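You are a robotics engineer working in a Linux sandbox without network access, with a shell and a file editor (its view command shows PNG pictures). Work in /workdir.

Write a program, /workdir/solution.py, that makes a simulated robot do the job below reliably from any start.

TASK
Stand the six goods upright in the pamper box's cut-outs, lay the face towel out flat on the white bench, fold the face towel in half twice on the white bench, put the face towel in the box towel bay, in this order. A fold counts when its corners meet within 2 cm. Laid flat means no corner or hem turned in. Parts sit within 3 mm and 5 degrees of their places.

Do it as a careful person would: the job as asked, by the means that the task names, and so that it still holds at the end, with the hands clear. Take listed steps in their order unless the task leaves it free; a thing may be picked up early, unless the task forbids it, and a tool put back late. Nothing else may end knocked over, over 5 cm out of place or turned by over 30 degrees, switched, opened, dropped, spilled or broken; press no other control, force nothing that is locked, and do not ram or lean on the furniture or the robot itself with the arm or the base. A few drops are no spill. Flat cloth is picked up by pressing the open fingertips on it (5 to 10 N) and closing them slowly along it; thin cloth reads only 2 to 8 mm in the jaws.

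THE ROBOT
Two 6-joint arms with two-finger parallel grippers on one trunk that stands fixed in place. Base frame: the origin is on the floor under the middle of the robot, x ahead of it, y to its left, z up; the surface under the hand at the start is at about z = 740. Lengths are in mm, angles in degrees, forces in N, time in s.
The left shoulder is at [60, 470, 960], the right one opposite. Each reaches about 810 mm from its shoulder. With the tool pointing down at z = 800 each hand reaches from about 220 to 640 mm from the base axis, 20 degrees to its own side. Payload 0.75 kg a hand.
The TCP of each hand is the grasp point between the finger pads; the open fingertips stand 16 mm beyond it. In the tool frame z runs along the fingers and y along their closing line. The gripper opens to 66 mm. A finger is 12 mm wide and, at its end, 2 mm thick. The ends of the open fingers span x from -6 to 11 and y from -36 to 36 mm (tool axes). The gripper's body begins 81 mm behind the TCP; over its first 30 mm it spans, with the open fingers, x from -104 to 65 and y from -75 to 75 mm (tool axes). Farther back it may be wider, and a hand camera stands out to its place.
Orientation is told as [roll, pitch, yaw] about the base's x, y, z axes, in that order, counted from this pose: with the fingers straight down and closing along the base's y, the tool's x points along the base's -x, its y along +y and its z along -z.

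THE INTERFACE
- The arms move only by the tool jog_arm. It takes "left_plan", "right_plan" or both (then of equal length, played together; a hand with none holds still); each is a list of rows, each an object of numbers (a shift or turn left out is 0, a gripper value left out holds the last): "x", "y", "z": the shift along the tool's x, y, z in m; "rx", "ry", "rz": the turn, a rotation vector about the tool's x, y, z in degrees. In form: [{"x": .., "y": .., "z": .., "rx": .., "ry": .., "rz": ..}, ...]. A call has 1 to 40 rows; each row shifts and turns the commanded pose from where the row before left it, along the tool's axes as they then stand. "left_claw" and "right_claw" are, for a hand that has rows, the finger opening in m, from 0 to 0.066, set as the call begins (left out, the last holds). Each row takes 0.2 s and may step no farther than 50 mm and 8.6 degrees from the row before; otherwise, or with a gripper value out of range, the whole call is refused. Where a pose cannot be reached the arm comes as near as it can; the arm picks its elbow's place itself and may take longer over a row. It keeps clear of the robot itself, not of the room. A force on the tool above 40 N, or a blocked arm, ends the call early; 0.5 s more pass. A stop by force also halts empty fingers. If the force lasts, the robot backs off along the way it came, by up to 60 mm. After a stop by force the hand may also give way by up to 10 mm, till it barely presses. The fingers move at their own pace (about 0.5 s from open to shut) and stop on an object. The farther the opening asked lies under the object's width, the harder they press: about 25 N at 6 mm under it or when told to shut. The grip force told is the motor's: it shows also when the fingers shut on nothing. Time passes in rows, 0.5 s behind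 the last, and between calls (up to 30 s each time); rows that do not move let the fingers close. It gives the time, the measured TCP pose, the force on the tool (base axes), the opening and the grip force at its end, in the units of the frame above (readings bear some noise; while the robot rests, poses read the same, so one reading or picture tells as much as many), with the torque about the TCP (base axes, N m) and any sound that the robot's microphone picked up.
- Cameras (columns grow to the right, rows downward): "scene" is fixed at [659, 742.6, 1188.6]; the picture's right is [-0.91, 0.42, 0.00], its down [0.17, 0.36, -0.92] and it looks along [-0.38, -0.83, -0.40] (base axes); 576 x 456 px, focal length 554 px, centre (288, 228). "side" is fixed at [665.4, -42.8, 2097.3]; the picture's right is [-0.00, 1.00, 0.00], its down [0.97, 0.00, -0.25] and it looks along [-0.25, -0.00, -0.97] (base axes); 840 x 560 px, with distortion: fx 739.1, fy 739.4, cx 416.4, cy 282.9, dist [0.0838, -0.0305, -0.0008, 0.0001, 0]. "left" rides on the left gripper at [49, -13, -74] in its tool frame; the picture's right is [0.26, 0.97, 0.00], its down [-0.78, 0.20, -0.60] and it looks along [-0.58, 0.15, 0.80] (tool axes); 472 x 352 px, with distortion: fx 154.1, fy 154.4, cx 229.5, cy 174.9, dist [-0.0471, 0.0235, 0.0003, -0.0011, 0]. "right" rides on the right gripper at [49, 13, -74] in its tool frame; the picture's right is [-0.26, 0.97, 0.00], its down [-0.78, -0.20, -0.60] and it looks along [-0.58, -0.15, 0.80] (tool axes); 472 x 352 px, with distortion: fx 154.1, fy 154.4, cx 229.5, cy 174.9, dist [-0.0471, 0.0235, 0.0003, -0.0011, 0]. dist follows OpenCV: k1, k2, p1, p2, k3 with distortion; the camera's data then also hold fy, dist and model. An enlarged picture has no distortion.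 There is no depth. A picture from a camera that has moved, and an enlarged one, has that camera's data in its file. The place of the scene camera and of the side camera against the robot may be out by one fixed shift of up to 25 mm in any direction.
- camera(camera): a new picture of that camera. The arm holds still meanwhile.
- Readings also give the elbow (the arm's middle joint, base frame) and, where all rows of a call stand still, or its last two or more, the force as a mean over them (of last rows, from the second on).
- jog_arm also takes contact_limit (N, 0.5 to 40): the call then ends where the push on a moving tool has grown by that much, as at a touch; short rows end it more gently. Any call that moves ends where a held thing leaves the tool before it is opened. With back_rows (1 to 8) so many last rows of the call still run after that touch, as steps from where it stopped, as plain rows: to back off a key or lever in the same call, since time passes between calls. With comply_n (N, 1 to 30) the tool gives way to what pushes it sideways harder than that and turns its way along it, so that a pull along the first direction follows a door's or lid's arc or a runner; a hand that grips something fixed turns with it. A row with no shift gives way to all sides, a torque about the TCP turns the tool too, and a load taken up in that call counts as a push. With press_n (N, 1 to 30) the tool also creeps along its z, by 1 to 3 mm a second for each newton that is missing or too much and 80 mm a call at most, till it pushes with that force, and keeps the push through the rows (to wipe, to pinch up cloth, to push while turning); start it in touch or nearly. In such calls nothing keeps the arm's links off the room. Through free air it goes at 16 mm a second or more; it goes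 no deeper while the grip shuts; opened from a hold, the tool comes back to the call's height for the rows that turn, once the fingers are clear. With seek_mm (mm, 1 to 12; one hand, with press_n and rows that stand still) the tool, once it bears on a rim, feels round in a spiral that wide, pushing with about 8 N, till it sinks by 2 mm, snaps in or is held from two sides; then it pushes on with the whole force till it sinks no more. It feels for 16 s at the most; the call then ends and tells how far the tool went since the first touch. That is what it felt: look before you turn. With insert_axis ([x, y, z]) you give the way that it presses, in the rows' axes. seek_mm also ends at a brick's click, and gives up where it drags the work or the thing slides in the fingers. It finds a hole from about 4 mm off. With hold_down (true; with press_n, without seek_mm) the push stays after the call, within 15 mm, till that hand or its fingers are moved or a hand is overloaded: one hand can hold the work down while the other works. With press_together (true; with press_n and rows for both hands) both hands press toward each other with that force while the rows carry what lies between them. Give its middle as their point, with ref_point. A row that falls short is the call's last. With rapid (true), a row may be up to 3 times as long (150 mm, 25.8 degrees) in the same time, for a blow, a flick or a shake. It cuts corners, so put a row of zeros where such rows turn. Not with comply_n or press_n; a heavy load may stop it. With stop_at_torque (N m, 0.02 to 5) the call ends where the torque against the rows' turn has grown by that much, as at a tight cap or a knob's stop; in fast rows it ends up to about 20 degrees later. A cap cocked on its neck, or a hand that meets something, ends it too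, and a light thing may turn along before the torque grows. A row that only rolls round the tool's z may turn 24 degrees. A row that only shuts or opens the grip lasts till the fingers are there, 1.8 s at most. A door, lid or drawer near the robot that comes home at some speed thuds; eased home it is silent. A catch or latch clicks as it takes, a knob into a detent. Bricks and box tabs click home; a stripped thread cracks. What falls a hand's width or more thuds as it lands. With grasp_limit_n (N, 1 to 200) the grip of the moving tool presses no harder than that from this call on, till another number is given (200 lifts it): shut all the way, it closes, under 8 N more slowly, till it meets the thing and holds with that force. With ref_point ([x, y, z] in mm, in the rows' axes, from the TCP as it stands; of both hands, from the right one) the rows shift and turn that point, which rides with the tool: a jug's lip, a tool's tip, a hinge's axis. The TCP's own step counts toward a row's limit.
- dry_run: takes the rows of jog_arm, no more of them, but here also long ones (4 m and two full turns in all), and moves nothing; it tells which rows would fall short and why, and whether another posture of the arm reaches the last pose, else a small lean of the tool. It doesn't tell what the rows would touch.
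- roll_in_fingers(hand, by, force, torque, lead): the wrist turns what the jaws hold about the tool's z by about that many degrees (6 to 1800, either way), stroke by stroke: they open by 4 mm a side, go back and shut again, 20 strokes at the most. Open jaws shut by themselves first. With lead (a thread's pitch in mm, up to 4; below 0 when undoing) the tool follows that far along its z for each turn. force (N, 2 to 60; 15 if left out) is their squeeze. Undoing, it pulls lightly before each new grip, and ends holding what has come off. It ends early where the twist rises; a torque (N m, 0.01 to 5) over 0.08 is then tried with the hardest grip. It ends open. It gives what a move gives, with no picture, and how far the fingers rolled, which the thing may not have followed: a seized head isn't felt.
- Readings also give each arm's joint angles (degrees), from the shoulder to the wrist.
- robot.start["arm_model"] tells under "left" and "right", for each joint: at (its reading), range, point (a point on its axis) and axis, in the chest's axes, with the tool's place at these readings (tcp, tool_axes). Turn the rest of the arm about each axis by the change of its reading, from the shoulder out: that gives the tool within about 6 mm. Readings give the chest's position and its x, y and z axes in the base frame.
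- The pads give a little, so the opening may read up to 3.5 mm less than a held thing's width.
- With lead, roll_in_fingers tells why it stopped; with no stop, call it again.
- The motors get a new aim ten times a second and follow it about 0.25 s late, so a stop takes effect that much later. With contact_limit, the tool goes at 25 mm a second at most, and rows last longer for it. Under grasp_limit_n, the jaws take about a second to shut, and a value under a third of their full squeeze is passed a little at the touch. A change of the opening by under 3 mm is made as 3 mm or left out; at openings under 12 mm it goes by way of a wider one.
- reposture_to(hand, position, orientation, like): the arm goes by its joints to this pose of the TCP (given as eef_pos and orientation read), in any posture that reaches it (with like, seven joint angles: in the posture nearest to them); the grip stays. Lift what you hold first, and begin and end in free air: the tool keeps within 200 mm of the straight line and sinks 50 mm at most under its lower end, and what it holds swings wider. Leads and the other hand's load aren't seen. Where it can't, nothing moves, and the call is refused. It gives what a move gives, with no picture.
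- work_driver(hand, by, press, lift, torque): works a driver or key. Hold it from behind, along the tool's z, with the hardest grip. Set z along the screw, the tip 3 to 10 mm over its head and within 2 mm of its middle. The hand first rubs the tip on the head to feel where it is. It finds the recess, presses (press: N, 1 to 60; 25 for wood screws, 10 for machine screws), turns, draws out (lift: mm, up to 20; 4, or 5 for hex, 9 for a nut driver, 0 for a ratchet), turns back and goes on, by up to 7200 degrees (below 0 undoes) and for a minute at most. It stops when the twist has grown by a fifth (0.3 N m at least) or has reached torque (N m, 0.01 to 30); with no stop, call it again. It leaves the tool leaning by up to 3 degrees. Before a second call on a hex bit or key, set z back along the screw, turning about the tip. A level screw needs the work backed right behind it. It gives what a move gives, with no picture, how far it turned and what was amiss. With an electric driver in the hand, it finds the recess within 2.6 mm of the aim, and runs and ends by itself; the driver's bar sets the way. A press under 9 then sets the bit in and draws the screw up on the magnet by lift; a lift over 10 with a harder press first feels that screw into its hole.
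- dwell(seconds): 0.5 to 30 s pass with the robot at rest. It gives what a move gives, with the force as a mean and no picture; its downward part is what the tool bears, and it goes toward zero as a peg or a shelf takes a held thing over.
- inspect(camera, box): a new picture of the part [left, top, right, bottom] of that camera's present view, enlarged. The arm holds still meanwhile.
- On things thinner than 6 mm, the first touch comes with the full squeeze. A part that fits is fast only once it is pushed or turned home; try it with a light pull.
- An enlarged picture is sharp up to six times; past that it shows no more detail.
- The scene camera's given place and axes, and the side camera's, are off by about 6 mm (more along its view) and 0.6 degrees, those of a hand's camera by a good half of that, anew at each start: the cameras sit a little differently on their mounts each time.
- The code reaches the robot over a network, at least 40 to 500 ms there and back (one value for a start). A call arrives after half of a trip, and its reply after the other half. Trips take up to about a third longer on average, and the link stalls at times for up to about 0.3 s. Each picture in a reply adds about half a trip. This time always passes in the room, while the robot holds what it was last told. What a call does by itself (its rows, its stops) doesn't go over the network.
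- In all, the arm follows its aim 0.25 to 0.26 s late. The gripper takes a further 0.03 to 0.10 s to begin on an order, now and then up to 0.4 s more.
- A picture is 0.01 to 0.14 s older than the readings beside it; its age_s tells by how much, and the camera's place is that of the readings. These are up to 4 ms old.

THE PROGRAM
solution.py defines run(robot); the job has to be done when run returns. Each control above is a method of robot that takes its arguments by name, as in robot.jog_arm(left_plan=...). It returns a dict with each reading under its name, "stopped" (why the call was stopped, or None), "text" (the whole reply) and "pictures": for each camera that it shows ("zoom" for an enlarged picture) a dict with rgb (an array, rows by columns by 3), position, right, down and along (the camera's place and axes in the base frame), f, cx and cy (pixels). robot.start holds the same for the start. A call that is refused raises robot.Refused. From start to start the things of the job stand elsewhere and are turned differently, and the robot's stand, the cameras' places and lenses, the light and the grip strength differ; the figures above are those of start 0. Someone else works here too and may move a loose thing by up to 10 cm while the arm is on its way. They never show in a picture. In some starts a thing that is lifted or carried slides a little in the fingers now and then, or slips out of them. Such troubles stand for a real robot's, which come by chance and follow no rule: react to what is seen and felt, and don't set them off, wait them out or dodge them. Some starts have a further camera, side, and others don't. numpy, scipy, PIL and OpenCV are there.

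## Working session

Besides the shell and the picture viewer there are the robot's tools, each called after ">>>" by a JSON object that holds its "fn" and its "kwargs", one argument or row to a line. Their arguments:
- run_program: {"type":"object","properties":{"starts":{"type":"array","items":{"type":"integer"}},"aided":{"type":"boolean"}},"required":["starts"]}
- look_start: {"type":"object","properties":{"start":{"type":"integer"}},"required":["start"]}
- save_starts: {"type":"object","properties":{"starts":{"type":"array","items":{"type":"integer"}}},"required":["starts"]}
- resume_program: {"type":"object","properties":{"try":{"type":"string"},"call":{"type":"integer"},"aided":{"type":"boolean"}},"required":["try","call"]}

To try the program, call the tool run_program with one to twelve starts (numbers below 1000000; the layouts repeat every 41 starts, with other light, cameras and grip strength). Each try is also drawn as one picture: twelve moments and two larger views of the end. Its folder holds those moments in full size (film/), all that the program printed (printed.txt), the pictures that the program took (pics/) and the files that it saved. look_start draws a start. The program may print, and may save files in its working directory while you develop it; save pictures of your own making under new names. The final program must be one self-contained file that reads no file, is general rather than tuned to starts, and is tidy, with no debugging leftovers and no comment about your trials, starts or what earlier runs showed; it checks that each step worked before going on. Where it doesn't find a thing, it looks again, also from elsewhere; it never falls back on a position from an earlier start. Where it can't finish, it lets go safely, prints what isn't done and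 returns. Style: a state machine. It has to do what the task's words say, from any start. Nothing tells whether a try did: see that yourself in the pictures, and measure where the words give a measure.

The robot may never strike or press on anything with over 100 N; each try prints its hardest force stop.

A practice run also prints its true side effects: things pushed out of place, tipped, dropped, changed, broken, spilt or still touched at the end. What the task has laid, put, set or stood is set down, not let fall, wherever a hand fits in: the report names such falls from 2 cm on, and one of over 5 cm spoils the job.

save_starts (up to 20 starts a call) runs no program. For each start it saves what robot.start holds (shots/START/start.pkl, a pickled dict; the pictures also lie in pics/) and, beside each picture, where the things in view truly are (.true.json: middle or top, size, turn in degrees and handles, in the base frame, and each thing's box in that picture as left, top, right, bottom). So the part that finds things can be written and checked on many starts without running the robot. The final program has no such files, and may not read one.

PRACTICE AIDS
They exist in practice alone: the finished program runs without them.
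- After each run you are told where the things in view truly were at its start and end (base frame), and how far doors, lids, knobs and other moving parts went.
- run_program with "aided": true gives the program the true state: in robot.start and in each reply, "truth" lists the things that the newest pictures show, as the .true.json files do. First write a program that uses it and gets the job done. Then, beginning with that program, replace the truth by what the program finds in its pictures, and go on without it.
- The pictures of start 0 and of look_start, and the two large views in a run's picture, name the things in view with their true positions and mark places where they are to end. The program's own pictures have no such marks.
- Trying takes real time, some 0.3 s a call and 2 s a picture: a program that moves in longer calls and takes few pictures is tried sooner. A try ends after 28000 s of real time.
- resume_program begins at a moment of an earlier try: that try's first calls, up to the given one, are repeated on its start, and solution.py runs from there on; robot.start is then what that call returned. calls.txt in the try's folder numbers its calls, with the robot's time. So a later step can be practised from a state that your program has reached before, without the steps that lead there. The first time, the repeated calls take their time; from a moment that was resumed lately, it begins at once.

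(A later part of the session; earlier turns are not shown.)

```bash
cd /workdir && cp -r src src_086 && cp exp/hook.py src_086/hook.py.bak && wc -l src/*.py exp/*.py && cat src/80_towel.py
```

```text
    10 src/00_head.py
   280 src/10_arm.py
   179 src/20_shapes.py
   130 src/30_view.py
   218 src/40_find.py
   115 src/45_cloth.py
    99 src/50_rig.py
   151 src/60_plan.py
   446 src/70_goods.py
   418 src/80_towel.py
    68 src/90_job.py
    83 exp/core0.py
    70 exp/cyc.py
    19 exp/e1.py
    21 exp/e2.py
    28 exp/e3.py
    18 exp/e4.py
    56 exp/e5.py
    23 exp/e6.py
    16 exp/e7.py
    11 exp/g1.py
   127 exp/hook.py
    12 exp/log.py
     2 exp/p.py
     6 exp/r.py
    19 exp/sq.py
    82 exp/st.py
    17 exp/t1.py
    19 exp/t2.py
    19 exp/t3.py
    14 exp/t4.py
    47 exp/tw.py
  2823 total
# ------------------------------------------------------------------ the towel

MIDLINE = 20.0


def hanging(arm, x, z, half, way, least=0):
    """The pose in which a hand holds its end of a hem that runs from left to right and is to go this way along x."""
    return arm.reaching([x, MIDLINE + arm.side * half, z], -arm.side * (90 + 45 * way), least)


def laying_way(tips):
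    """Which way along x to lay the towel down so that it keeps its upper face up."""
    return 1 if np.cross(tips[1].place - tips[0].place, toward(tips[0].inward) + toward(tips[1].inward))[2] < 0 else -1


def pair_routes(arms, tips):
    """Each hand's poses from rest to a pinch across its tip and on to hanging, or None if they can't be gone."""
    options, way = [], laying_way(tips)
    for arm, tip, other in zip(arms, tips, tips[::-1]):
        spot, routes = tip.place + 20 * toward(tip.inward) + UP * 2, []
        for lean in (0, 10, -10, 20):
            T = tips_at(spot, tip.inward, lean, tip.inward)
            beside = shifted(T, 50 * unit(tip.place - other.place) + UP * 110)
            if spot[0] > 255 and min(arm.ease(T), arm.ease(shifted(T, UP * 110))) > 1:
                lifted = hanging(arm, 450, 1080, 120, way, 20 * (way < 0))
                routes.append((lean ** 2 / 15, [resting(arm), beside, shifted(T, UP * 110), T, shifted(T, UP * 90), lifted]))
        options.append(routes)
    for left, right in sorted(product(*options), key=lambda pair: pair[0][0] + pair[1][0]):
        routes = dict(zip(arms, (left[1], right[1])))
        if room_along(routes) > 8:
            return routes
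    return None


def backed_off(T):
    """The poses by which the open fingers leave the cloth."""
    return [shifted(T @ pose([0, 0, -30]), UP * rise) for rise in (0, 70)]


def fold_pose(arm, corners, folds, lean, share):
    """A hand's pose on the arc from its near corner to the far one, where the fingers lean back toward the fold."""
    near, far = corners[[3, 2] if arm.side > 0 else [0, 1]]
    ahead = unit(corners[1] + corners[2] - corners[0] - corners[3])
    left = np.cross(UP, ahead)
    bite, short, inside, rise = PAR["fold"][folds][arm.name]
    lean = share * lean - (1 - share) * PAR["lean0"][folds]
    start = near + bite * (ahead - left * arm.side) + UP * 2
    end = far - short * ahead - inside * arm.side * left + UP * rise
    place = start + (end - start) * (1 - np.cos(np.pi * share)) / 2 + UP * 75 * np.sin(np.pi * share)
    facing = heading(ahead) + arm.side * (70 * share - 125)
    slant = (22 * share + folds * (15 - 7 * share)) * toward(facing) + lean * toward(facing - 90 * arm.side)
    return tips_at(place, facing + 180 * folds, np.linalg.norm(slant), heading(slant))


def peeking(arm, corners, folds):
    """The pose at the top of the arc from which a hand sees its far corner past the fingers."""
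    ahead, place = heading(corners[1] - corners[0]), apply(fold_pose(arm, corners, folds, 0, 0.5), FINGERTIPS)
    return tips_at(place, ahead + arm.side * (107 if folds else -100), 20, ahead - 68 * arm.side)


def stow_route(arm, box):
    """How to lay the folded towel, which hangs by a corner, along a diagonal of the bay: (worth, side, poses)."""
    middle, options = apply(box, BAY_MIDDLE), []
    goods = [(good, box @ good.seat) for good in GOODS]
    for way, side, lean in product(yaw_of(box) + np.array([45, 135]), (-90, 90), (36, 30, 24, 16)):
        A, H, E = PAR["A"], 220 - PAR["in3"], PAR["end3"]
        course = [(A + 12, 235, 0), (A, H, 0), (A - 0.286 * (A + E), 0.785 * H, 0.3), (A - 0.63 * (A + E), 0.506 * H, 0.7), (20 - E, 27 + lean / 2, 1), (-E, PAR["rise3"] + lean / 2, 1)]
        route = [tips_at(middle + along * toward(way) + UP * rise, way + side, lean * share, way) for along, rise, share in course]
        ease = arm.ease_along(route + backed_off(route[-1]))
        points = apply(route[-1], hand_points(PAR['open3']))
        room = min(clearance(points, [(BOX, box), *goods]) * 3, points[:, 0].min() - 205)
        options.append((min(ease, room, 4) * 10 + lean + min(ease, 15) / 2 - side / 45, side, route))
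    return max(options, key=first)


class Folding:
    """The states that lay the towel out, fold it and put it away. Each gives the next state."""

    def see_towel(self, count):
        """Find the towel, first where it was last; keeps its outline and gives so many close views of it."""
        for place in [self.towel_place, *([x, y, BENCH] for y in (400, 100, -200) for x in (380, 600))]:
            place = np.array(place, float)
            wide = level(Chart(place[:2] - 200, place[:2] + 201, 50).spots.reshape(-1, 2), BENCH)
            try:
                rough = Outline(self.views_of(wide, 1, 1040), place, 420)
            except Trouble:
                continue
            if rough.area > 5000:
                break
        else:
            raise Trouble("the towel is not to be seen")
        views = []
        for more in (count, 2, 2):
            rim = rough.points[::20]
            views += self.views_of(np.vstack([rim + 25 * unit(rim - rough.middle), (rim + rough.middle)[::3] / 2]), more, 960)
            rough = self.outline = Outline(views, rough.middle, 280)
            self.towel_place = rough.middle
            log("towel", rough.middle, rough.area / SIDE ** 2, rough.sure.mean(), len(views))
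            if rough.sure.mean() > 0.97:
                return views
        raise Trouble("the towel's outline is not to be seen all round")

    def see_corner(self, arm, corners, k, z=BENCH + 3):
        """Where the towel's edges meet near one of its expected corners, in a new view from where the hand is."""
        corner = corners[k]
        ways = [unit(corners[other % 4] - corner) for other in (k - 1, k + 1)]
        view = self.rig.look(arm, corner + level(oblong(150, 150), 0))
        outline = Outline([view], corner, 100, z)
        found = crossing(*[outline.line(corner + 15 * way, corner + 65 * way, 24) for way in ways])
        log("corner", arm.name, k, found, found - corner)
        return found

    def lower(self, holds, opening, press=0.3):
        """Set the open fingertips down at {arm: pose}."""
        rig = self.rig
        rig.travel({arm: shifted(T, UP * 50) for arm, T in holds.items()}, BENCH + 110, claws=dict.fromkeys(holds, opening))
        rig.move({arm: [shifted(T, UP * 16)] for arm, T in holds.items()}, 10)
        for arm in holds:
            arm.learn(0.7)
        rig.move({arm: [T] for arm, T in holds.items()}, 6, press=press)
        log("down", *[(arm.name, _fmt(arm.tips - apply(T, FINGERTIPS)), _fmt(arm.force)) for arm, T in holds.items()])
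        if any(np.linalg.norm(arm.tips - apply(T, FINGERTIPS)) > 25 for arm, T in holds.items()):
            raise Trouble("the fingers did not get down to the towel")

    def pinch(self, holds, opening, press=0.3, sweep=0.0):
        """Pinch up the cloth at {arm: pose}; with sweep the outer finger comes to the inner one, which holds the layers down."""
        def opened(T, share):
            outward = T[:3, 1] * np.sign(T[:3, 1] @ (T[:3, 3] - self.outline.middle))
            return shifted(T, (sweep * at_height(outward, 0) + UP * abs(outward[2])) * share * opening / 2)

        self.lower({arm: opened(T, 1) for arm, T in holds.items()}, opening, press)
        log("jaws", _jaws(holds))
        for share in PAR["steps"] if sweep else (0,):
            aims = {arm: [arm.command(opened(T, share), press)] * 3 for arm, T in holds.items()}
            with suppress(Stopped):
                self.rig.play(aims, dict.fromkeys(holds, opening * share))
            log("jaws", [arm.opening for arm in holds], *[_fmt(arm.tips - apply(T, FINGERTIPS)) for arm, T in holds.items()], _jaws(holds))
        log("pinched", [(arm.opening, arm.squeeze) for arm in holds], _tw())
        self.check_hold(holds)

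    def check_hold(self, arms):
        if any(arm.opening < 1.5 for arm in arms):
            raise Trouble("the fingers have no hold of the towel")

    def let_go(self, arms, opening=66):
        self.way_down = None
        self.rig.grip(dict.fromkeys(arms, opening))
        self.rig.move({arm: backed_off(arm.goal) for arm in arms}, 14)
        self.rig.resync(*arms)

    def inspect_towel(self):
        """See how the towel lies and go on from there."""
        self.look_again = self.inspect_towel
        self.looks += 1
        if self.looks > PAR["looks"]:
            return self.give_up("the towel would not lie as it should")
        self.views = self.see_towel(2 if self.folds else 4)
        if self.folds == 2:
            return self.bring_quarter if self.misshape(146, 146) < 30 else self.unfold
        if self.folds == 1:
            return self.bring_half if self.misshape(SIDE, 146) < 25 else self.unfold
        self.open_side = 0.0
        return self.bring_flat if self.misshape(SIDE, SIDE) < 40 else self.choose_tips

    def misshape(self, length, width):
        """How far the towel is from a smooth oblong; keeps its corners, the open side running from corner 1 to corner 2."""
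        try:
            corners = self.outline.corners()
        except Trouble:
            return np.inf
        sides = (corners + np.roll(corners, -1, 0)) / 2 - corners.mean(0)
        self.corners = corners = np.roll(corners, 1 - np.argmax(unit(sides) @ toward(self.open_side) - np.linalg.norm(sides, axis=1) / 100), 0)
        self.sides = np.linalg.norm(corners - np.roll(corners, -1, 0), axis=1)
        gaps = np.linalg.norm(self.outline.points - corners[:, None], axis=2).min(1)
        log("shape", self.sides, gaps, self.outline.area / length / width, corners[:, :2], _tw())
        if gaps.max() > (30 if self.folds else 14) or self.outline.area < 0.85 * length * width:
            return np.inf
        log("creases", creases(self.views, corners, BENCH + 6 * 2 ** self.folds, 12 + 8 * self.folds))
        if creases(self.views, corners, BENCH + 6 * 2 ** self.folds, 12 + 8 * self.folds) > 50:
            return np.inf
        self.open_side = heading(corners[2] - corners[1]) - 90
        return abs(self.sides - [width, length, width, length]).max()

    def choose_tips(self):
        """Choose the two tips that are most likely neighbouring corners, and bring them within reach of both hands."""
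        arms, middle = self.rig.arms, self.outline.middle
        tips = sorted(find_tips(self.views, middle), key=lambda tip: -tip.merit)[:5]
        tips += [bulge for bulge in self.outline.bulges() if all(np.linalg.norm(bulge.place - tip.place) > 25 for tip in tips)]
        log("tips", *[_fmt([*tip.place[:2], tip.inward, tip.merit]) for tip in tips], _tw())

        def worth(pair):
            tried = sum(np.linalg.norm(tip.place - place) < 20 for tip in pair for place in self.pinched)
            near = (pair[0].place + pair[1].place)[0] / 2
            return sum(np.log(tip.merit) + np.linalg.norm(tip.place - middle) / 250 for tip in pair) - near / 600 - tried / 2

        pairs = [(a, b) for a, b in permutations(tips, 2) if 120 < np.linalg.norm(a.place - b.place) < SIDE + 30 and a.place[1] > b.place[1] - 40]
        for pair in sorted(pairs, key=worth, reverse=True)[:8]:
            self.routes, self.way = pair_routes(arms, pair), laying_way(pair)
            log("pair", pair[0].place, pair[1].place, bool(self.routes))
            if self.routes:
                self.pinched += [tip.place for tip in pair]
                return self.spread
            between, nearest = (pair[0].place + pair[1].place) / 2, self.outline.points[:, 0].min()
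            shifts = [[x, y - between[1], 0] for x in range(-240, 161, 20) for y in range(-60, 161, 20)]
            for shift in sorted(np.array(shifts), key=np.linalg.norm):
                if nearest + shift[0] > min(nearest, max(self.front - 80, 210)) - 1 and all(
                        pair_routes(arms, [tip.moved(pose(shift + slip)) for tip in pair]) for slip in ([8, 8, 0], [8, -8, 0], [-8, 0, 0])):
                    self.drag(shift + 12 * unit(shift))
                    return self.inspect_towel
        self.drag(np.array([max(self.front + 130, 420), MIDLINE, BENCH]) - middle, 60, 0)
        return self.inspect_towel

    def drag(self, shift, angle=0.0, lead=0.7, way=None):
        """Slide and turn the towel as far as one hand can, pressing it toward its leading side or the given way."""
        rig, middle = self.rig, self.outline.middle
        ahead, way = self.outline.points - middle, unit(shift if way is None else way)
        spot = middle + lead * ahead[np.argmax(ahead @ way - 2 * abs(np.cross(way, ahead)[:, 2]))]
        spot[0] = max(spot[0], 262)
        motion = [upright(middle + share * shift, share * angle) @ pose(-middle) for share in np.linspace(0, 1, 7)]
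        plans = []
        for arm, facing, lean in product(rig.arms, range(-180, 180, 30), (0, 15, 30)):
            poses = [T @ tips_at(spot, facing, lean, facing) for T in motion]
            fine = np.minimum.accumulate([arm.ease_along([A, B]) > 1 and B[0, 3] > 255 for A, B in zip(poses[:1] + poses, poses)]).sum()
            awkward = abs(wrap(facing + angle / 2 - arm.bearing(spot))) / 500 + arm.distance(spot) / 2000 + lean / 100
            plans.append((fine - awkward, arm, poses[:fine]))
        _, arm, poses = max(plans, key=first)
        if len(poses) < 2:
            raise Trouble("the towel is out of reach")
        self.touch(arm, poses[0], 66)
        height = UP * (arm.tips[2] - BENCH)
        rig.move({arm: [shifted(T, height) for T in poses[1:]]}, 15, press=0.4)
        log("dragged", arm.name, len(poses), arm.tips - apply(poses[-1], FINGERTIPS), arm.force, _jaws([arm]), _err(toward(0)))
        rig.shift(arm, UP * 80, 14)
        self.towel_place = apply(motion[len(poses) - 1], middle)
        self.open_side += yaw_of(motion[len(poses) - 1])

    def touch(self, arm, T, opening):
        """Come down toward a pose on the towel's ground till the open fingertips bear on the cloth."""
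        self.rest(*[other for other in self.rig.arms if other is not arm])
        self.lower({arm: shifted(T, UP * 42)}, opening, 0.5)
        while arm.goal[2, 3] - arm.now[2, 3] > 1 and arm.goal[2, 3] > T[2, 3] + 2:
            self.rig.shift(arm, -UP * 5, 5, press=0.5)
        log("touch", arm.tips[2] - BENCH, arm.force, _jaws([arm]))

    def unfold(self):
        """Pinch the top layer toward the open corner, lift it till the towel hangs open, and lay it down to begin anew."""
        rig, arm, outline = self.rig, self.rig.right, self.outline
        way = toward(self.open_side - 45 * (self.folds == 2))
        spots = [outline.middle + along * way for along in np.linspace(0.6 * ((outline.points - outline.middle) @ way).max(), 0, 4)]
        plans = []
        for (k, spot), facing, lean in product(enumerate(spots), range(-180, 180, 15), (0, 15)):
            T = tips_at(floor_at(self.box, spot), facing, lean, facing)
            room = clearance(apply(shifted(T, UP * 12), hand_points(50)), self.obstacles())
            if spot[0] > 255 and room > 4 and arm.ease_along([T, shifted(T, UP * 150)]) > 1:
                plans.append((k + lean / 15 + abs(wrap(facing - arm.bearing(spot))) / 100, T))
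        if not plans:
            self.drag(np.array([max(self.front + 130, 420), -60, BENCH]) - outline.middle, 0, 0)
            return self.inspect_towel
        T = min(plans, key=first)[1]
        self.touch(arm, T, 50)
        rig.grip({arm: 0})
        log("unfold", arm.opening, _tw())
        self.check_hold([arm])
        near = max(self.front + 60, 340)
        course = [arm.reaching([near + x, -30, z], 40) for x, z in ((170, 1100), (150, 1000), (70, 860), (0, 775))]
        self.folds, self.stowed, self.look_again = 0, False, self.inspect_towel
        self.towel_place, self.way_down = np.array([near + 130, -30, BENCH]), {arm: course}
        rig.move({arm: [arm.reaching(at_height(arm.tips, 1130), yaw_of(T) + 180), *course]}, 18)
        self.let_go([arm])
        log("unfolded", _snap("laid"))
        return self.inspect_towel

    def spread(self):
        """Lift the towel by two tips, draw it taut between them and lay it down, trailing it over the bench."""
        rig, way = self.rig, self.way
        self.rest()
        rig.move({arm: route[1:3] for arm, route in self.routes.items()}, claws=dict.fromkeys(rig.arms, 50))
        self.pinch({arm: route[3] for arm, route in self.routes.items()}, 50)
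        near = max(self.front + 5, 275)
        begin, end = (665, near + 30) if way < 0 else (255, near + SIDE + 5)
        course = [(0, 1025), (0.11, 998), (0.29, 940), (0.58, 845), (0.87, 767), (1, 752)]
        self.towel_place, self.pinched, self.ironed = np.array([near + SIDE / 2, MIDLINE, BENCH]), [], 0
        self.way_down = {arm: [hanging(arm, 450, z, 120, way) for z in (950, 790)] for arm in rig.arms}
        rig.move({arm: route[4:5] for arm, route in self.routes.items()}, 15)
        rig.move({arm: route[5:] for arm, route in self.routes.items()}, 20)
        for half in range(120, 181, 6):
            rig.move({arm: [hanging(arm, begin, 1050, half, way)] for arm in rig.arms}, 20)
            log("hang", half, rig.left.tips - rig.right.tips, [arm.opening for arm in rig.arms], _tw())
            if 2 * half - (rig.left.tips - rig.right.tips)[1] > 11:
                break
        rig.move({arm: [hanging(arm, begin + share * (end - begin), z, half, way) for share, z in course] for arm in rig.arms}, 20)
        log("lying", way, rig.left.tips, rig.right.tips)
        self.let_go(rig.arms)
        log("laid", _snap("laid"))
        return self.inspect_towel

    def can_fold(self, corners):
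        """Whether both hands reach these corners; keeps how far they can lean back at the far ones."""
        near = corners[:, 0].min() - max(self.front, 258)
        for self.lean in (32, 24, 16, 8)[:2 + 2 * (near < 22)]:
            if all(arm.ease(fold_pose(arm, corners, self.folds, self.lean, share)) > 1 for arm in self.rig.arms for share in (0, 0.5, 1)):
                return near > -6
        return False

    def way_to_folding(self):
        return np.array([max(self.front, 258) + 10 - self.corners[:, 0].min(), MIDLINE - self.corners[:, 1].mean(), 0])

    def bring_flat(self):
        """Draw the last waves out of the towel, and bring it to where both hands can fold it."""
        flat = self.sides.min() > SIDE - 14 and self.outline.area > 0.95 * SIDE ** 2
        if flat and self.can_fold(self.corners):
            return self.fold
        self.ironed += 1
        if abs(self.open_side) > 15 or self.ironed > 3:
            return self.choose_tips
        shift = self.way_to_folding()
        if not flat:
            way = toward(self.open_side + 90 * (self.sides.argmin() % 2))
            shift = way * (SIDE + 8 - self.sides.min()) * (1 if shift @ way > 12 else -1)
        self.drag(shift)
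        return self.inspect_towel

    def bring_half(self):
        """Turn the halved towel's open side to the right, and bring it to where both hands can fold it."""
        angle, corners = wrap(-90 - self.open_side), np.roll(self.corners, -1, 0)
        if abs(angle) > 10:
            shift = np.array([max(self.front, 258) + 165, MIDLINE, BENCH]) - corners.mean(0)
            ends = [100 * toward(self.open_side + side) for side in (90, -90)]
            self.drag(shift, angle, PAR["lead"], max(ends, key=lambda end: np.linalg.norm(apply(upright(shift, angle), end) - end)))
        elif self.can_fold(corners):
            self.corners = corners
            return self.fold
        else:
            self.drag(self.way_to_folding(), angle / 2, 0.4)
        return self.inspect_towel

    def fold(self):
        """Carry the two near corners over to the far ones."""
        rig, corners, edges = self.rig, self.corners.copy(), BENCH + 3 + 4 * self.folds
        ahead = heading(corners[1] - corners[0])

        def arc(*tenths):
            return {arm: [fold_pose(arm, corners, self.folds, self.lean, k / 10) for k in tenths] for arm in rig.arms}

        self.rest()
        rig.move({arm: [shifted(T, [0, 120 * arm.side, 180]), shifted(T, UP * 90)] for arm, (T,) in arc(0).items()}, claws=dict.fromkeys(rig.arms, 66))
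        corners[[3, 0]] = [self.see_corner(arm, self.corners, k, edges) for arm, k in zip(rig.arms, (3, 0))]
        log("before", self.folds, _err(toward(ahead - 90)))
        self.pinch({arm: T for arm, (T,) in arc(0).items()}, PAR["wide"][self.folds], 0.3, PAR["sweep"][self.folds])
        log("bite", *[_fmt((arm.tips - corners[k]) @ about(2, ahead)[:3, :2]) for arm, k in zip(rig.arms, (3, 0))])
        self.way_down = arc(4, 2, 0)
        rig.move({arm: [*route, peeking(arm, corners, self.folds)] for arm, route in arc(1, 2, 3).items()}, 20)
        self.check_hold(rig.arms)
        log("peek", *[_fmt(arm.now[:3, 3] - arm.goal[:3, 3]) for arm in rig.arms], [arm.opening for arm in rig.arms], _jaws(rig.arms))
        rig.correct(rig.arms, 8)
        corners[[2, 1]] = [self.see_corner(arm, self.corners, k, edges) for arm, k in zip(rig.arms, (2, 1))]
        rig.move(arc(7, 8, 9, 10), 14)
        log("jaws", _jaws(rig.arms))
        log("over", *[_fmt((arm.tips - corners[k]) @ about(2, ahead)[:3, :3]) for arm, k in zip(rig.arms, (2, 1))], _snap("over"))
        self.check_hold(rig.arms)
        self.folds += 1
        self.open_side, self.towel_place = ahead, corners.mean(0) + toward(ahead) * SIDE / 4
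        self.let_go(rig.arms, PAR["open1"])
        log(f"fold{self.folds}", self.lean, _snap(f"fold{self.folds}"), _err(toward(ahead)))
        return self.inspect_towel

    def bring_quarter(self):
        """Bring the folded towel to where the right hand can lift it by its open corner."""
        shift = np.array([max(self.front + 105, 380), -60, BENCH]) - self.corners.mean(0)
        angle = wrap(-45 - self.open_side)
        if np.linalg.norm(shift) < 40 and abs(angle) < 20:
            return self.stow
        self.drag(shift, np.clip(angle, -35, 35), 0)
        return self.inspect_towel

    def stow(self):
        """Lift the folded towel by its open corner and lay it into the bay along a diagonal."""
        rig, arm = self.rig, self.rig.right
        self.find_box()
        _, side, route = stow_route(arm, self.box)
        inward = heading(self.corners[3] - self.corners[1])
        rig.travel({arm: tips_at(self.corners[1] + 10 * toward(inward) + UP * 100, inward + side, 14, inward)}, HIGH, 40, {arm: 66})
        spot = self.see_corner(arm, self.corners, 1, BENCH + 9) + PAR["in3"] * toward(inward) + UP * PAR["z3"]
        log("before stow", _err(toward(inward)))

        def held(along, rise, lean):
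            return tips_at(spot + along * toward(inward) + UP * rise, inward + side, lean, inward)

        self.pinch({arm: held(0, 0, PAR["lean3"])}, PAR["wide"][2], 0.6, PAR["sweep"][2])
        self.way_down = {arm: [held(70, 160, 0), held(40, 90, 14), held(0, 15, 35)]}
        rig.move({arm: [held(50, 100, 14), held(70, 230, 0)]}, 15)
        self.check_hold([arm])
        log("jaws", _jaws([arm]))
        log("route", side, min(map(arm.ease, route)), 180 - lean_of(route[-1]), _tw())
        rig.move({arm: route[:1]}, 25)
        self.check_hold([arm])
        rig.correct([arm], 8)
        self.way_down, self.look_again = {arm: route[-2:]}, self.inspect_bay
        self.open_side = heading(route[-1][:3, 3] - route[0][:3, 3]) + 45
        rig.move({arm: route[1:]}, 12)
        log("released", _jaws([arm]), _tw())
        self.let_go([arm], max(PAR["open3"], arm.opening + 19))
        self.rest(arm)
        log("stowed", _snap("stowed"), _err(toward(0)))
        return self.inspect_bay

    def inspect_bay(self):
        """See that the towel lies folded inside the bay."""
        self.find_box()
        middle = apply(self.box, BAY_MIDDLE)
        self.views = self.views_of(apply(self.box, level(oblong(220, 220), 20) + BAY_MIDDLE), 3, 960, [self.rig.right])
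        self.outline = Outline(self.views, middle, 170, BENCH + 22, -1.05)
        reach = abs(apply(inverse(self.box), self.outline.points) - BAY_MIDDLE)[:, :2].max()
        log("bay", reach, _corner_views(self, middle))
        self.stowed = reach < 102
        if self.stowed and self.misshape(150, 150) < 25 or self.looks > PAR["looks"] - 8:
            return self.return_box
        return self.unfold
```

```bash
cd /workdir && cat src/45_cloth.py && cat src/90_job.py && cat exp/hook.py && cat build.sh
```

```text
# ------------------------------------------------------------------ finding the towel

SIDE = 297.0


class Tip:
    """A sharp point of the towel's outline, with the heading that leads from it into the cloth."""

    def __init__(self, place, inward, merit):
        self.place, self.inward, self.merit = at_height(place, BENCH), inward, merit

    def moved(self, T):
        return Tip(apply(T, self.place), self.inward + yaw_of(T), self.merit)


class Outline:
    """The towel's outline at height z round a place, as far as all the views agree on it.

    Its points run anticlockwise, 1 mm apart; `sure` tells which of them are edges of the cloth
    rather than of the views. What is darker than `darkest` does not count as cloth.
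    """

    def __init__(self, views, place, reach, z=BENCH + 3, darkest=-9.0):
        chart = Chart(place[:2] - reach, place[:2] + reach, max(0.5, reach / 200))
        seen, bare = np.zeros((2, *chart.spots.shape[:2]), bool)
        for view in views:
            teal, shown = chart.paint(view, np.minimum(view.teal, (view.colours[..., 0] - darkest) / 4), z)
            seen |= shown
            bare |= shown & (teal < 0)
        loops = cv2.findContours((seen & ~bare).astype(np.uint8), cv2.RETR_EXTERNAL, cv2.CHAIN_APPROX_NONE)[0]
        loop = max(loops, key=cv2.contourArea, default=np.zeros((1, 1, 2), np.int32))
        self.area = cv2.contourArea(loop) * chart.cell ** 2
        if self.area < 400:
            raise Trouble("the towel is not to be seen")
        cells = loop[:, 0, ::-1]
        sure = cv2.dilate(bare.astype(np.uint8), np.ones((3, 3)))[cells[:, 0], cells[:, 1]]
        points = gaussian_filter1d(chart.low + chart.cell * cells, 1.5, axis=0, mode="wrap")
        along = np.concatenate([[0], np.linalg.norm(np.diff(points, axis=0), axis=1).cumsum()])
        steps = np.arange(0, along[-1], 1.0)
        self.points = np.transpose([np.interp(steps, along, values) for values in (*points.T, np.full(len(along), BENCH))])
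        self.sure = np.interp(steps, along, sure) > 0.5
        moments = cv2.moments(self.points[:, :2].astype(np.float32))
        self.middle = np.array([moments["m10"], moments["m01"], BENCH * moments["m00"]]) / moments["m00"]

    def tips(self):
        """The places where two straight edges meet sharply at about a right angle."""
        def at(step):
            return np.roll(self.points, -step, 0)

        ahead, behind = unit(at(16) - at(4)), unit(at(-16) - at(-4))
        sine = np.cross(ahead, behind)[:, 2]
        angle = np.degrees(np.arctan2(sine, (ahead * behind).sum(1)))
        meet = at(4) + ahead * (np.cross(at(-4) - at(4), behind)[:, 2] / np.maximum(sine, 0.1))[:, None]
        blunt = np.linalg.norm(meet - self.points, axis=1)
        bent = abs(np.cross(ahead, at(10) - at(4))[:, 2]) + abs(np.cross(behind, at(-10) - at(-4))[:, 2])
        merit = np.exp(-((angle - 90) / 35) ** 2 - (blunt / 4) ** 2 - (bent / 2) ** 2)
        merit *= minimum_filter1d(self.sure, 25, mode="wrap")
        peaks = np.flatnonzero((merit > 0.1) & (merit == maximum_filter1d(merit, 25, mode="wrap")))
        return [Tip(meet[k], heading(ahead[k] + behind[k]), merit[k]) for k in peaks]

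    def bulges(self):
        """The places that stand out farthest from the middle, as tips of little merit."""
        far = np.linalg.norm(self.points - self.middle, axis=1)
        inward = np.roll(self.points, 30, 0) + np.roll(self.points, -30, 0) - 2 * self.points
        return [Tip(self.points[k], heading(inward[k]), 0.07) for k in np.flatnonzero(far == maximum_filter1d(far, 81, mode="wrap"))]

    def line(self, a, b, band):
        """The straight edge that runs within a band from a to b, as a point and a direction."""
        point, way, length = (a + b) / 2, unit(b - a), np.linalg.norm(b - a)
        points = self.points[self.sure & (abs((self.points - point) @ way) < length / 2)]
        for width in (band, max(band / 2, 2), max(band / 4, 2)):
            points = points[abs(np.cross(way, points - point)[:, 2]) < width]
            if len(points) < 0.3 * length:
                raise Trouble("an edge of the towel is not straight")
            x, y, *point = cv2.fitLine(points[:, :2].astype(np.float32), cv2.DIST_HUBER, 1, 0.01, 0.01)[:, 0]
            point, way = at_height(point, BENCH), np.array([x, y, 0.0]) * np.sign(x * way[0] + y * way[1])
        return point, way

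    def corners(self):
        """Where its four sides meet, anticlockwise from the near right one."""
        box = level(cv2.boxPoints(cv2.minAreaRect(self.points[:, :2].astype(np.float32))), BENCH)
        box = sorted(box, key=lambda corner: wrap(heading(corner - box.mean(0))))
        sides = [self.line(0.92 * a + 0.08 * b, 0.08 * a + 0.92 * b, 30) for a, b in zip(box, np.roll(box, -1, 0))]
        return np.array([crossing(sides[k - 1], sides[k]) for k in range(4)])


def crossing(one, other):
    (p, u), (q, v) = one, other
    return p + u * np.cross(q - p, v)[2] / np.cross(u, v)[2]


def creases(views, corners, z, margin):
    """The length of the edges that show on the towel's top at height z, farther than the margin from its sides."""
    chart = Chart(corners[:, :2].min(0), corners[:, :2].max(0), 1.0)
    inward = -side_normals(corners[:, :2])[:, :2]
    inside = (chart.spots @ inward.T - (corners[:, :2] * inward).sum(1)).min(-1) > margin
    lengths = []
    for view in views:
        bright, shown = chart.paint(view, view.colours[..., 0], z)
        slope = np.hypot(*np.gradient(cv2.GaussianBlur(bright, (0, 0), 1.0)))
        step = slope - cv2.GaussianBlur(slope, (0, 0), 5)
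        lengths.append(((step > 0.018) & inside & (cv2.erode(np.uint8(shown), np.ones((13, 13))) > 0)).sum() / 3)
    return np.median(lengths)


def find_tips(views, place):
    """The tips that lie on the bench: those that different views put at the same place."""
    found = [tip for view in views for tip in Outline([view], place, 260).tips()]
    tips = []
    for tip in sorted(found, key=lambda tip: -tip.merit):
        same = [other for other in found if np.linalg.norm(other.place - tip.place) < 7]
        if all(np.linalg.norm(other.place - tip.place) > 12 for other in tips):
            inward = heading(sum(other.merit * toward(other.inward) for other in same))
            tips.append(Tip(tip.place, inward, sum(other.merit for other in same) / len(views)))
    return tips
# ------------------------------------------------------------------ the job


class Job(Packing, Folding):
    """The state machine: each state does one step, checks it and gives the next state."""

    def __init__(self, robot):
        self.rig = Rig(robot)
        self.look_again, self.failure = self.calibrate, None
        self.box = self.home = self.held = self.way_down = None
        self.loose, self.seated, self.restood, self.pinched = {}, [], set(), []
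        self.towel_place, self.open_side, self.taken_at = np.array([400.0, 280.0, BENCH]), 0.0, UP
        self.troubles = self.steps = self.looks = self.ironed = self.folds = 0
        self.stowed = False

    def work(self, state):
        while state:
            log("==", state.__name__, _state(self, state))
            self.steps += 1
            try:
                state = state() if self.steps != 300 else self.give_up("the steps go round in circles")
            except (Trouble, self.rig.robot.Refused) as trouble:
                log("TROUBLE", trouble)
                self.troubles += 1
                state = self.recover if self.troubles < PAR["troubles"] else self.give_up(str(trouble))
        self.report()

    def give_up(self, reason):
        """Leave the job: let go, bring the box back and lift the hands away, as far as that works."""
        if self.failure:
            return None
        self.failure, self.troubles = reason, PAR["troubles"] - 4
        self.look_again = self.finish if self.home is None or self.loose else self.return_box
        return self.recover

    def recover(self):
        """Set down what the hands still hold, lift them clear and look again."""
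        rig = self.rig
        way, self.way_down = self.way_down, None
        if way:
            rig.move(way, 15)
        if self.held is not None and rig.right.opening > self.grasp.width - 8:
            return self.put_back
        self.held = None
        rig.grip({arm: min(66, arm.opening + 30) for arm in rig.arms})
        rig.move({arm: [shifted(arm.goal, UP * max(0, 900 - arm.goal[2, 3]))] for arm in rig.arms}, 14)
        rig.resync(*rig.arms)
        return self.look_again

    def finish(self):
        """See that the goods still stand in their cut-outs, and lift the hands away."""
        if not self.failure:
            self.look_again = self.survey
            self.check_seats(self.seated)
        self.rest()
        return None

    def report(self):
        undone = [f"the {good.name} is not in its cut-out" for good in GOODS if good not in self.seated]
        undone += ["the towel is not folded twice"] * (self.folds < 2) + ["the towel is not in the bay"] * (not self.stowed)
        if self.failure:
            print(f"Stopped because {self.failure}.", "Not done: " + "; ".join(undone or ["tidying up"]) + ".")


def run(robot):
    job = Job(robot)
    log("start", _begin(job))
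    job.work(job.calibrate)
import pickle as _pk, io as _io, os as _os
TRUTH={}
class Spy:
    def __init__(s,r): s.r=r;s.start=r.start;s.Refused=r.Refused;s.eat(r.start);_CLK[0]=0
    def eat(s,reply):
        _CLK[0]+=1;_CLK[1]=reply.get('clock',_CLK[1])
        for t in reply.get('truth') or []: TRUTH[t['name'].split()[-1]]=t
        if reply.get('stopped'): log('STOPPED',reply['stopped'])
        with open('replies.txt','a') as f: f.write(f"--{_CLK[0]} "+str(reply.get('text',''))[:1500]+'\n')
        return reply
    def __getattr__(s,n): return lambda **k: s.eat(getattr(s.r,n)(**k))
_init=Rig.__init__
Rig.__init__=lambda self,robot:_init(self,Spy(robot))
_look=Rig.look
def _look2(self,arm,*a,**k):
    v=_look(self,arm,*a,**k)
    with open('views.pkl','ab') as f: _pk.dump(dict(call=_CLK[0],name=arm.name,reading=v.reading,opening=v.opening,offsets=arm.offsets,camera=arm.camera,lens=v.lens.__dict__,png=cv2.imencode('.png',v.rgb)[1],towel=TRUTH.get('towel')),f)
    return v
Rig.look=_look2
_KINDS=('Job','Rig','Arm','Lens','Grasp','View','Outline','Tip','Chart')
def _pack(o):
    if isinstance(o,Good): return ('#good',o.name)
    if isinstance(o,Spy): return None
    if type(o).__name__=='Arm': return ('#arm',o.name)
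    if type(o).__name__ in _KINDS: return ('#obj',type(o).__name__,_pack(o.__dict__))
    if isinstance(o,dict): return ('#dict',[(_pack(k),_pack(v)) for k,v in o.items()])
    if isinstance(o,(list,set,tuple)): return ('#'+type(o).__name__,[_pack(v) for v in o])
    if callable(o): return ('#method',o.__name__)
    return o
def _unpack(o,arms):
    if not isinstance(o,tuple): return o
    k=o[0]
    if k=='#good': return [g for g in GOODS if g.name==o[1]][0]
    if k=='#arm': return arms[o[1]]
    if k=='#method': return ('#m',o[1])
    if k=='#obj':
        x=object.__new__(globals()[o[1]]);x.__dict__.update(_unpack(o[2],arms));return x
    if k=='#dict': return {_unpack(a,arms):_unpack(b,arms) for a,b in o[1]}
    return {'#list':list,'#set':set,'#tuple':tuple}[k](_unpack(v,arms) for v in o[1])
def save_state(job,name):
    with open('states.pkl','ab') as f: _pk.dump((_CLK[0],name,{a.name:_pack(a.__dict__) for a in job.rig.arms},_pack(job)),f)
def load_state(robot,run,call):
    with open(f'/workdir/runs/{run}/states.pkl','rb') as f:
        found=None
        while True:
            try: s=_pk.load(f)
            except EOFError: break
            if s[0]==call and found is None: found=s
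    arms={n:object.__new__(Arm) for n in found[2]}
    for n,a in arms.items(): a.__dict__.update(_unpack(found[2][n],arms))
    job=_unpack(found[3],arms)
    for k,v in list(job.__dict__.items()):
        if isinstance(v,tuple) and v[:1]==('#m',): setattr(job,k,getattr(job,v[1]))
    if robot is not None: job.rig.robot=Spy(robot);_CLK[0]=call
    return job,found[1]
PAR=dict(looks=30,troubles=10,A=108,lead=0.65,fold=[dict(left=(9,23,7,19),right=(9,25,24,19)),dict(left=(22,25,15,30),right=(27,26,18,30))],lean0=(0,13),wide=(50,47,66),sweep=(0,1,1),steps=(0.65,0.3,0,0),open1=34,in3=58,z3=2,lean3=20,end3=60,rise3=14,open3=28)
_JOB=[None];_SN={};SNAP=[('scene',)]
def _tw():
    t=TRUTH.get('towel')
    return f"| T {_fmt(t['own_corners']).replace('.0','')} open {t.get('lies_open')} top {t.get('top_z')}" if t else ''
def _err(way):
    t=TRUTH.get('towel')
    if not t: return ''
    c=np.array(t['own_corners']);way=unit(way);d=np.linalg.norm((c[:,None]-c)[...,:2],axis=2);M=np.array([way,np.cross(UP,way)]).T
    if d.max()>150:
        out=[]
        for i in range(4):
            j=np.argsort(d[i])[1]
            if (c[i,2],i)<(c[j,2],j): out.append(((c[i]@M)[1],_fmt((c[j]-c[i])@M)))
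        return 'ERR(right,left) '+' '.join(o[1] for o in sorted(out))
    o=np.argsort(c[:,2]);return f'SPREAD {d.max():.1f} '+' '.join(f'{k}:{_fmt(((c[k]-c[o[0]])@M).round())}' for k in o)+f' z {c[o,2]-740}'
def _snap(tag):
    job=_JOB[0];rig=job.rig;t=TRUTH.get('towel')
    for c in SNAP[0]:
        if (c,) not in _SN:
            try: _SN[(c,)]=rig.robot.start['pictures'][c] if c in rig.robot.start.get('pictures',{}) else rig.robot.camera(camera=c)['pictures'][c]
            except Exception: _SN[(c,)]=None
        p=_SN[(c,)]
        if p is None: continue
        at,size={'hang':([620,25,930],190),'hang3':(rig.right.tips-UP*90,130),'stowed':(apply(job.box,BAY_MIDDLE),130),'laid':(job.towel_place,180),'fold1':(job.towel_place,150),'over':(job.towel_place+[70,0,20],150)}.get(tag,(job.towel_place,110))
        L=Lens(p);px=L.project(apply(inverse(told_pose(p)),np.array(at,float)+[[x*size,y*size,z] for x in(-1,1) for y in(-1,1) for z in((-size,size) if 'hang' in tag else (0,40))]))
        box=[int(v) for v in (*np.clip(px.min(0),0,L.size-40),*np.clip(px.max(0),40,L.size))]
        try: z=rig.robot.inspect(camera=c,box=box)['pictures']['zoom']
        except Exception as e: log('nosnap',e);continue
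        _SN['n']=_SN.get('n',0)+1;cv2.imwrite(f"s{_SN['n']:02}_{tag}.jpg",np.asarray(z['rgb'])[:,:,::-1])
    return _tw()

class _Until(BaseException): pass
UNTIL=None;CAP=1650;_N=[0]
VARIANTS=[];_V=[0]
def _variant():
    if not VARIANTS: return
    v=VARIANTS[_V[0]%len(VARIANTS)];PAR.update(_PAR0);PAR.update(v);log('variant',_V[0]%len(VARIANTS),v)
_PAR0={}
def _begin(job):
    _JOB[0]=job;_PAR0.update(PAR)
    try:
        with open('/workdir/dbg/counter','ab') as f: f.write(b'x');f.flush();_V[0]=f.tell()
    except Exception: _V[0]=int(abs(job.rig.left.reading[0,3])*10)
    _variant();return ''
def _state(job,state):
    v=job.__dict__.pop('views',None)
    save_state(job,state.__name__)
    if v is not None: job.views=v
    _N[0]+=1
    if _N[0]>1 and state.__name__==UNTIL: raise _Until()
    if _CLK[1]>CAP and job.folds==0 and not job.failure and state.__name__=='inspect_towel': job.looks=99
    return ''
JAWS=False
def _jaws(arms):
    if not JAWS: return ''
    rig=_JOB[0].rig
    for arm in arms:
        if arm.name not in JAWS: continue
        px=arm.lens.project(apply(inverse(arm.camera),FINGERTIPS+[[0,-55,-25],[0,55,-25],[0,-55,25],[0,55,25]]));c=px.mean(0)
        z=rig.robot.inspect(camera=arm.name,box=[int(c[0]-100),int(c[1]-85),int(c[0]+100),int(min(c[1]+65,350))])['pictures']['zoom']
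        _SN['j']=_SN.get('j',0)+1;cv2.imwrite(f"j{_SN['j']:02}_{arm.name}.jpg",np.asarray(z['rgb'])[:,:,::-1])
    return ''

CYCLES=[1]
_ib=Folding.inspect_bay
def inspect_bay(self):
    nxt=_ib(self);CYCLES[0]-=1;log('verdict',nxt.__name__,_err(toward(self.open_side-45)))
    if CYCLES[0]>0 and not self.failure and _CLK[1]<1150: self.looks=0;_V[0]+=1;_variant();return self.unfold
    return self.return_box
Folding.inspect_bay=inspect_bay
def _corner_views(job,middle): return ''
#!/bin/sh
# build.sh final -> tidy solution.py ; build.sh [extra.py ...] -> solution.py with logging
cd /workdir
python3 - "$@" <<'P'
import glob,sys,re
parts=[open(f).read().strip('\n') for f in sorted(glob.glob('src/*.py'))]
s=parts[0]+'\n\n'+'\n\n\n'.join(parts[1:])+'\n'
lg=open('exp/log.py').read()
open('lib.py','w').write(s+lg+'\n_CLK[0]=-1\n')
if sys.argv[1:]==['final']: s=re.sub(r'(?m)^\s*log\(.*\n','',s) if False else ''.join(l for l in s.splitlines(True) if not l.lstrip().startswith('log('))
else:
    s+='\n\n'+lg+open('exp/hook.py').read()
    for f in sys.argv[1:]: s+='\n\n'+open(f).read()
open('solution.py','w').write(s)
compile(s,'solution.py','exec')
P
```

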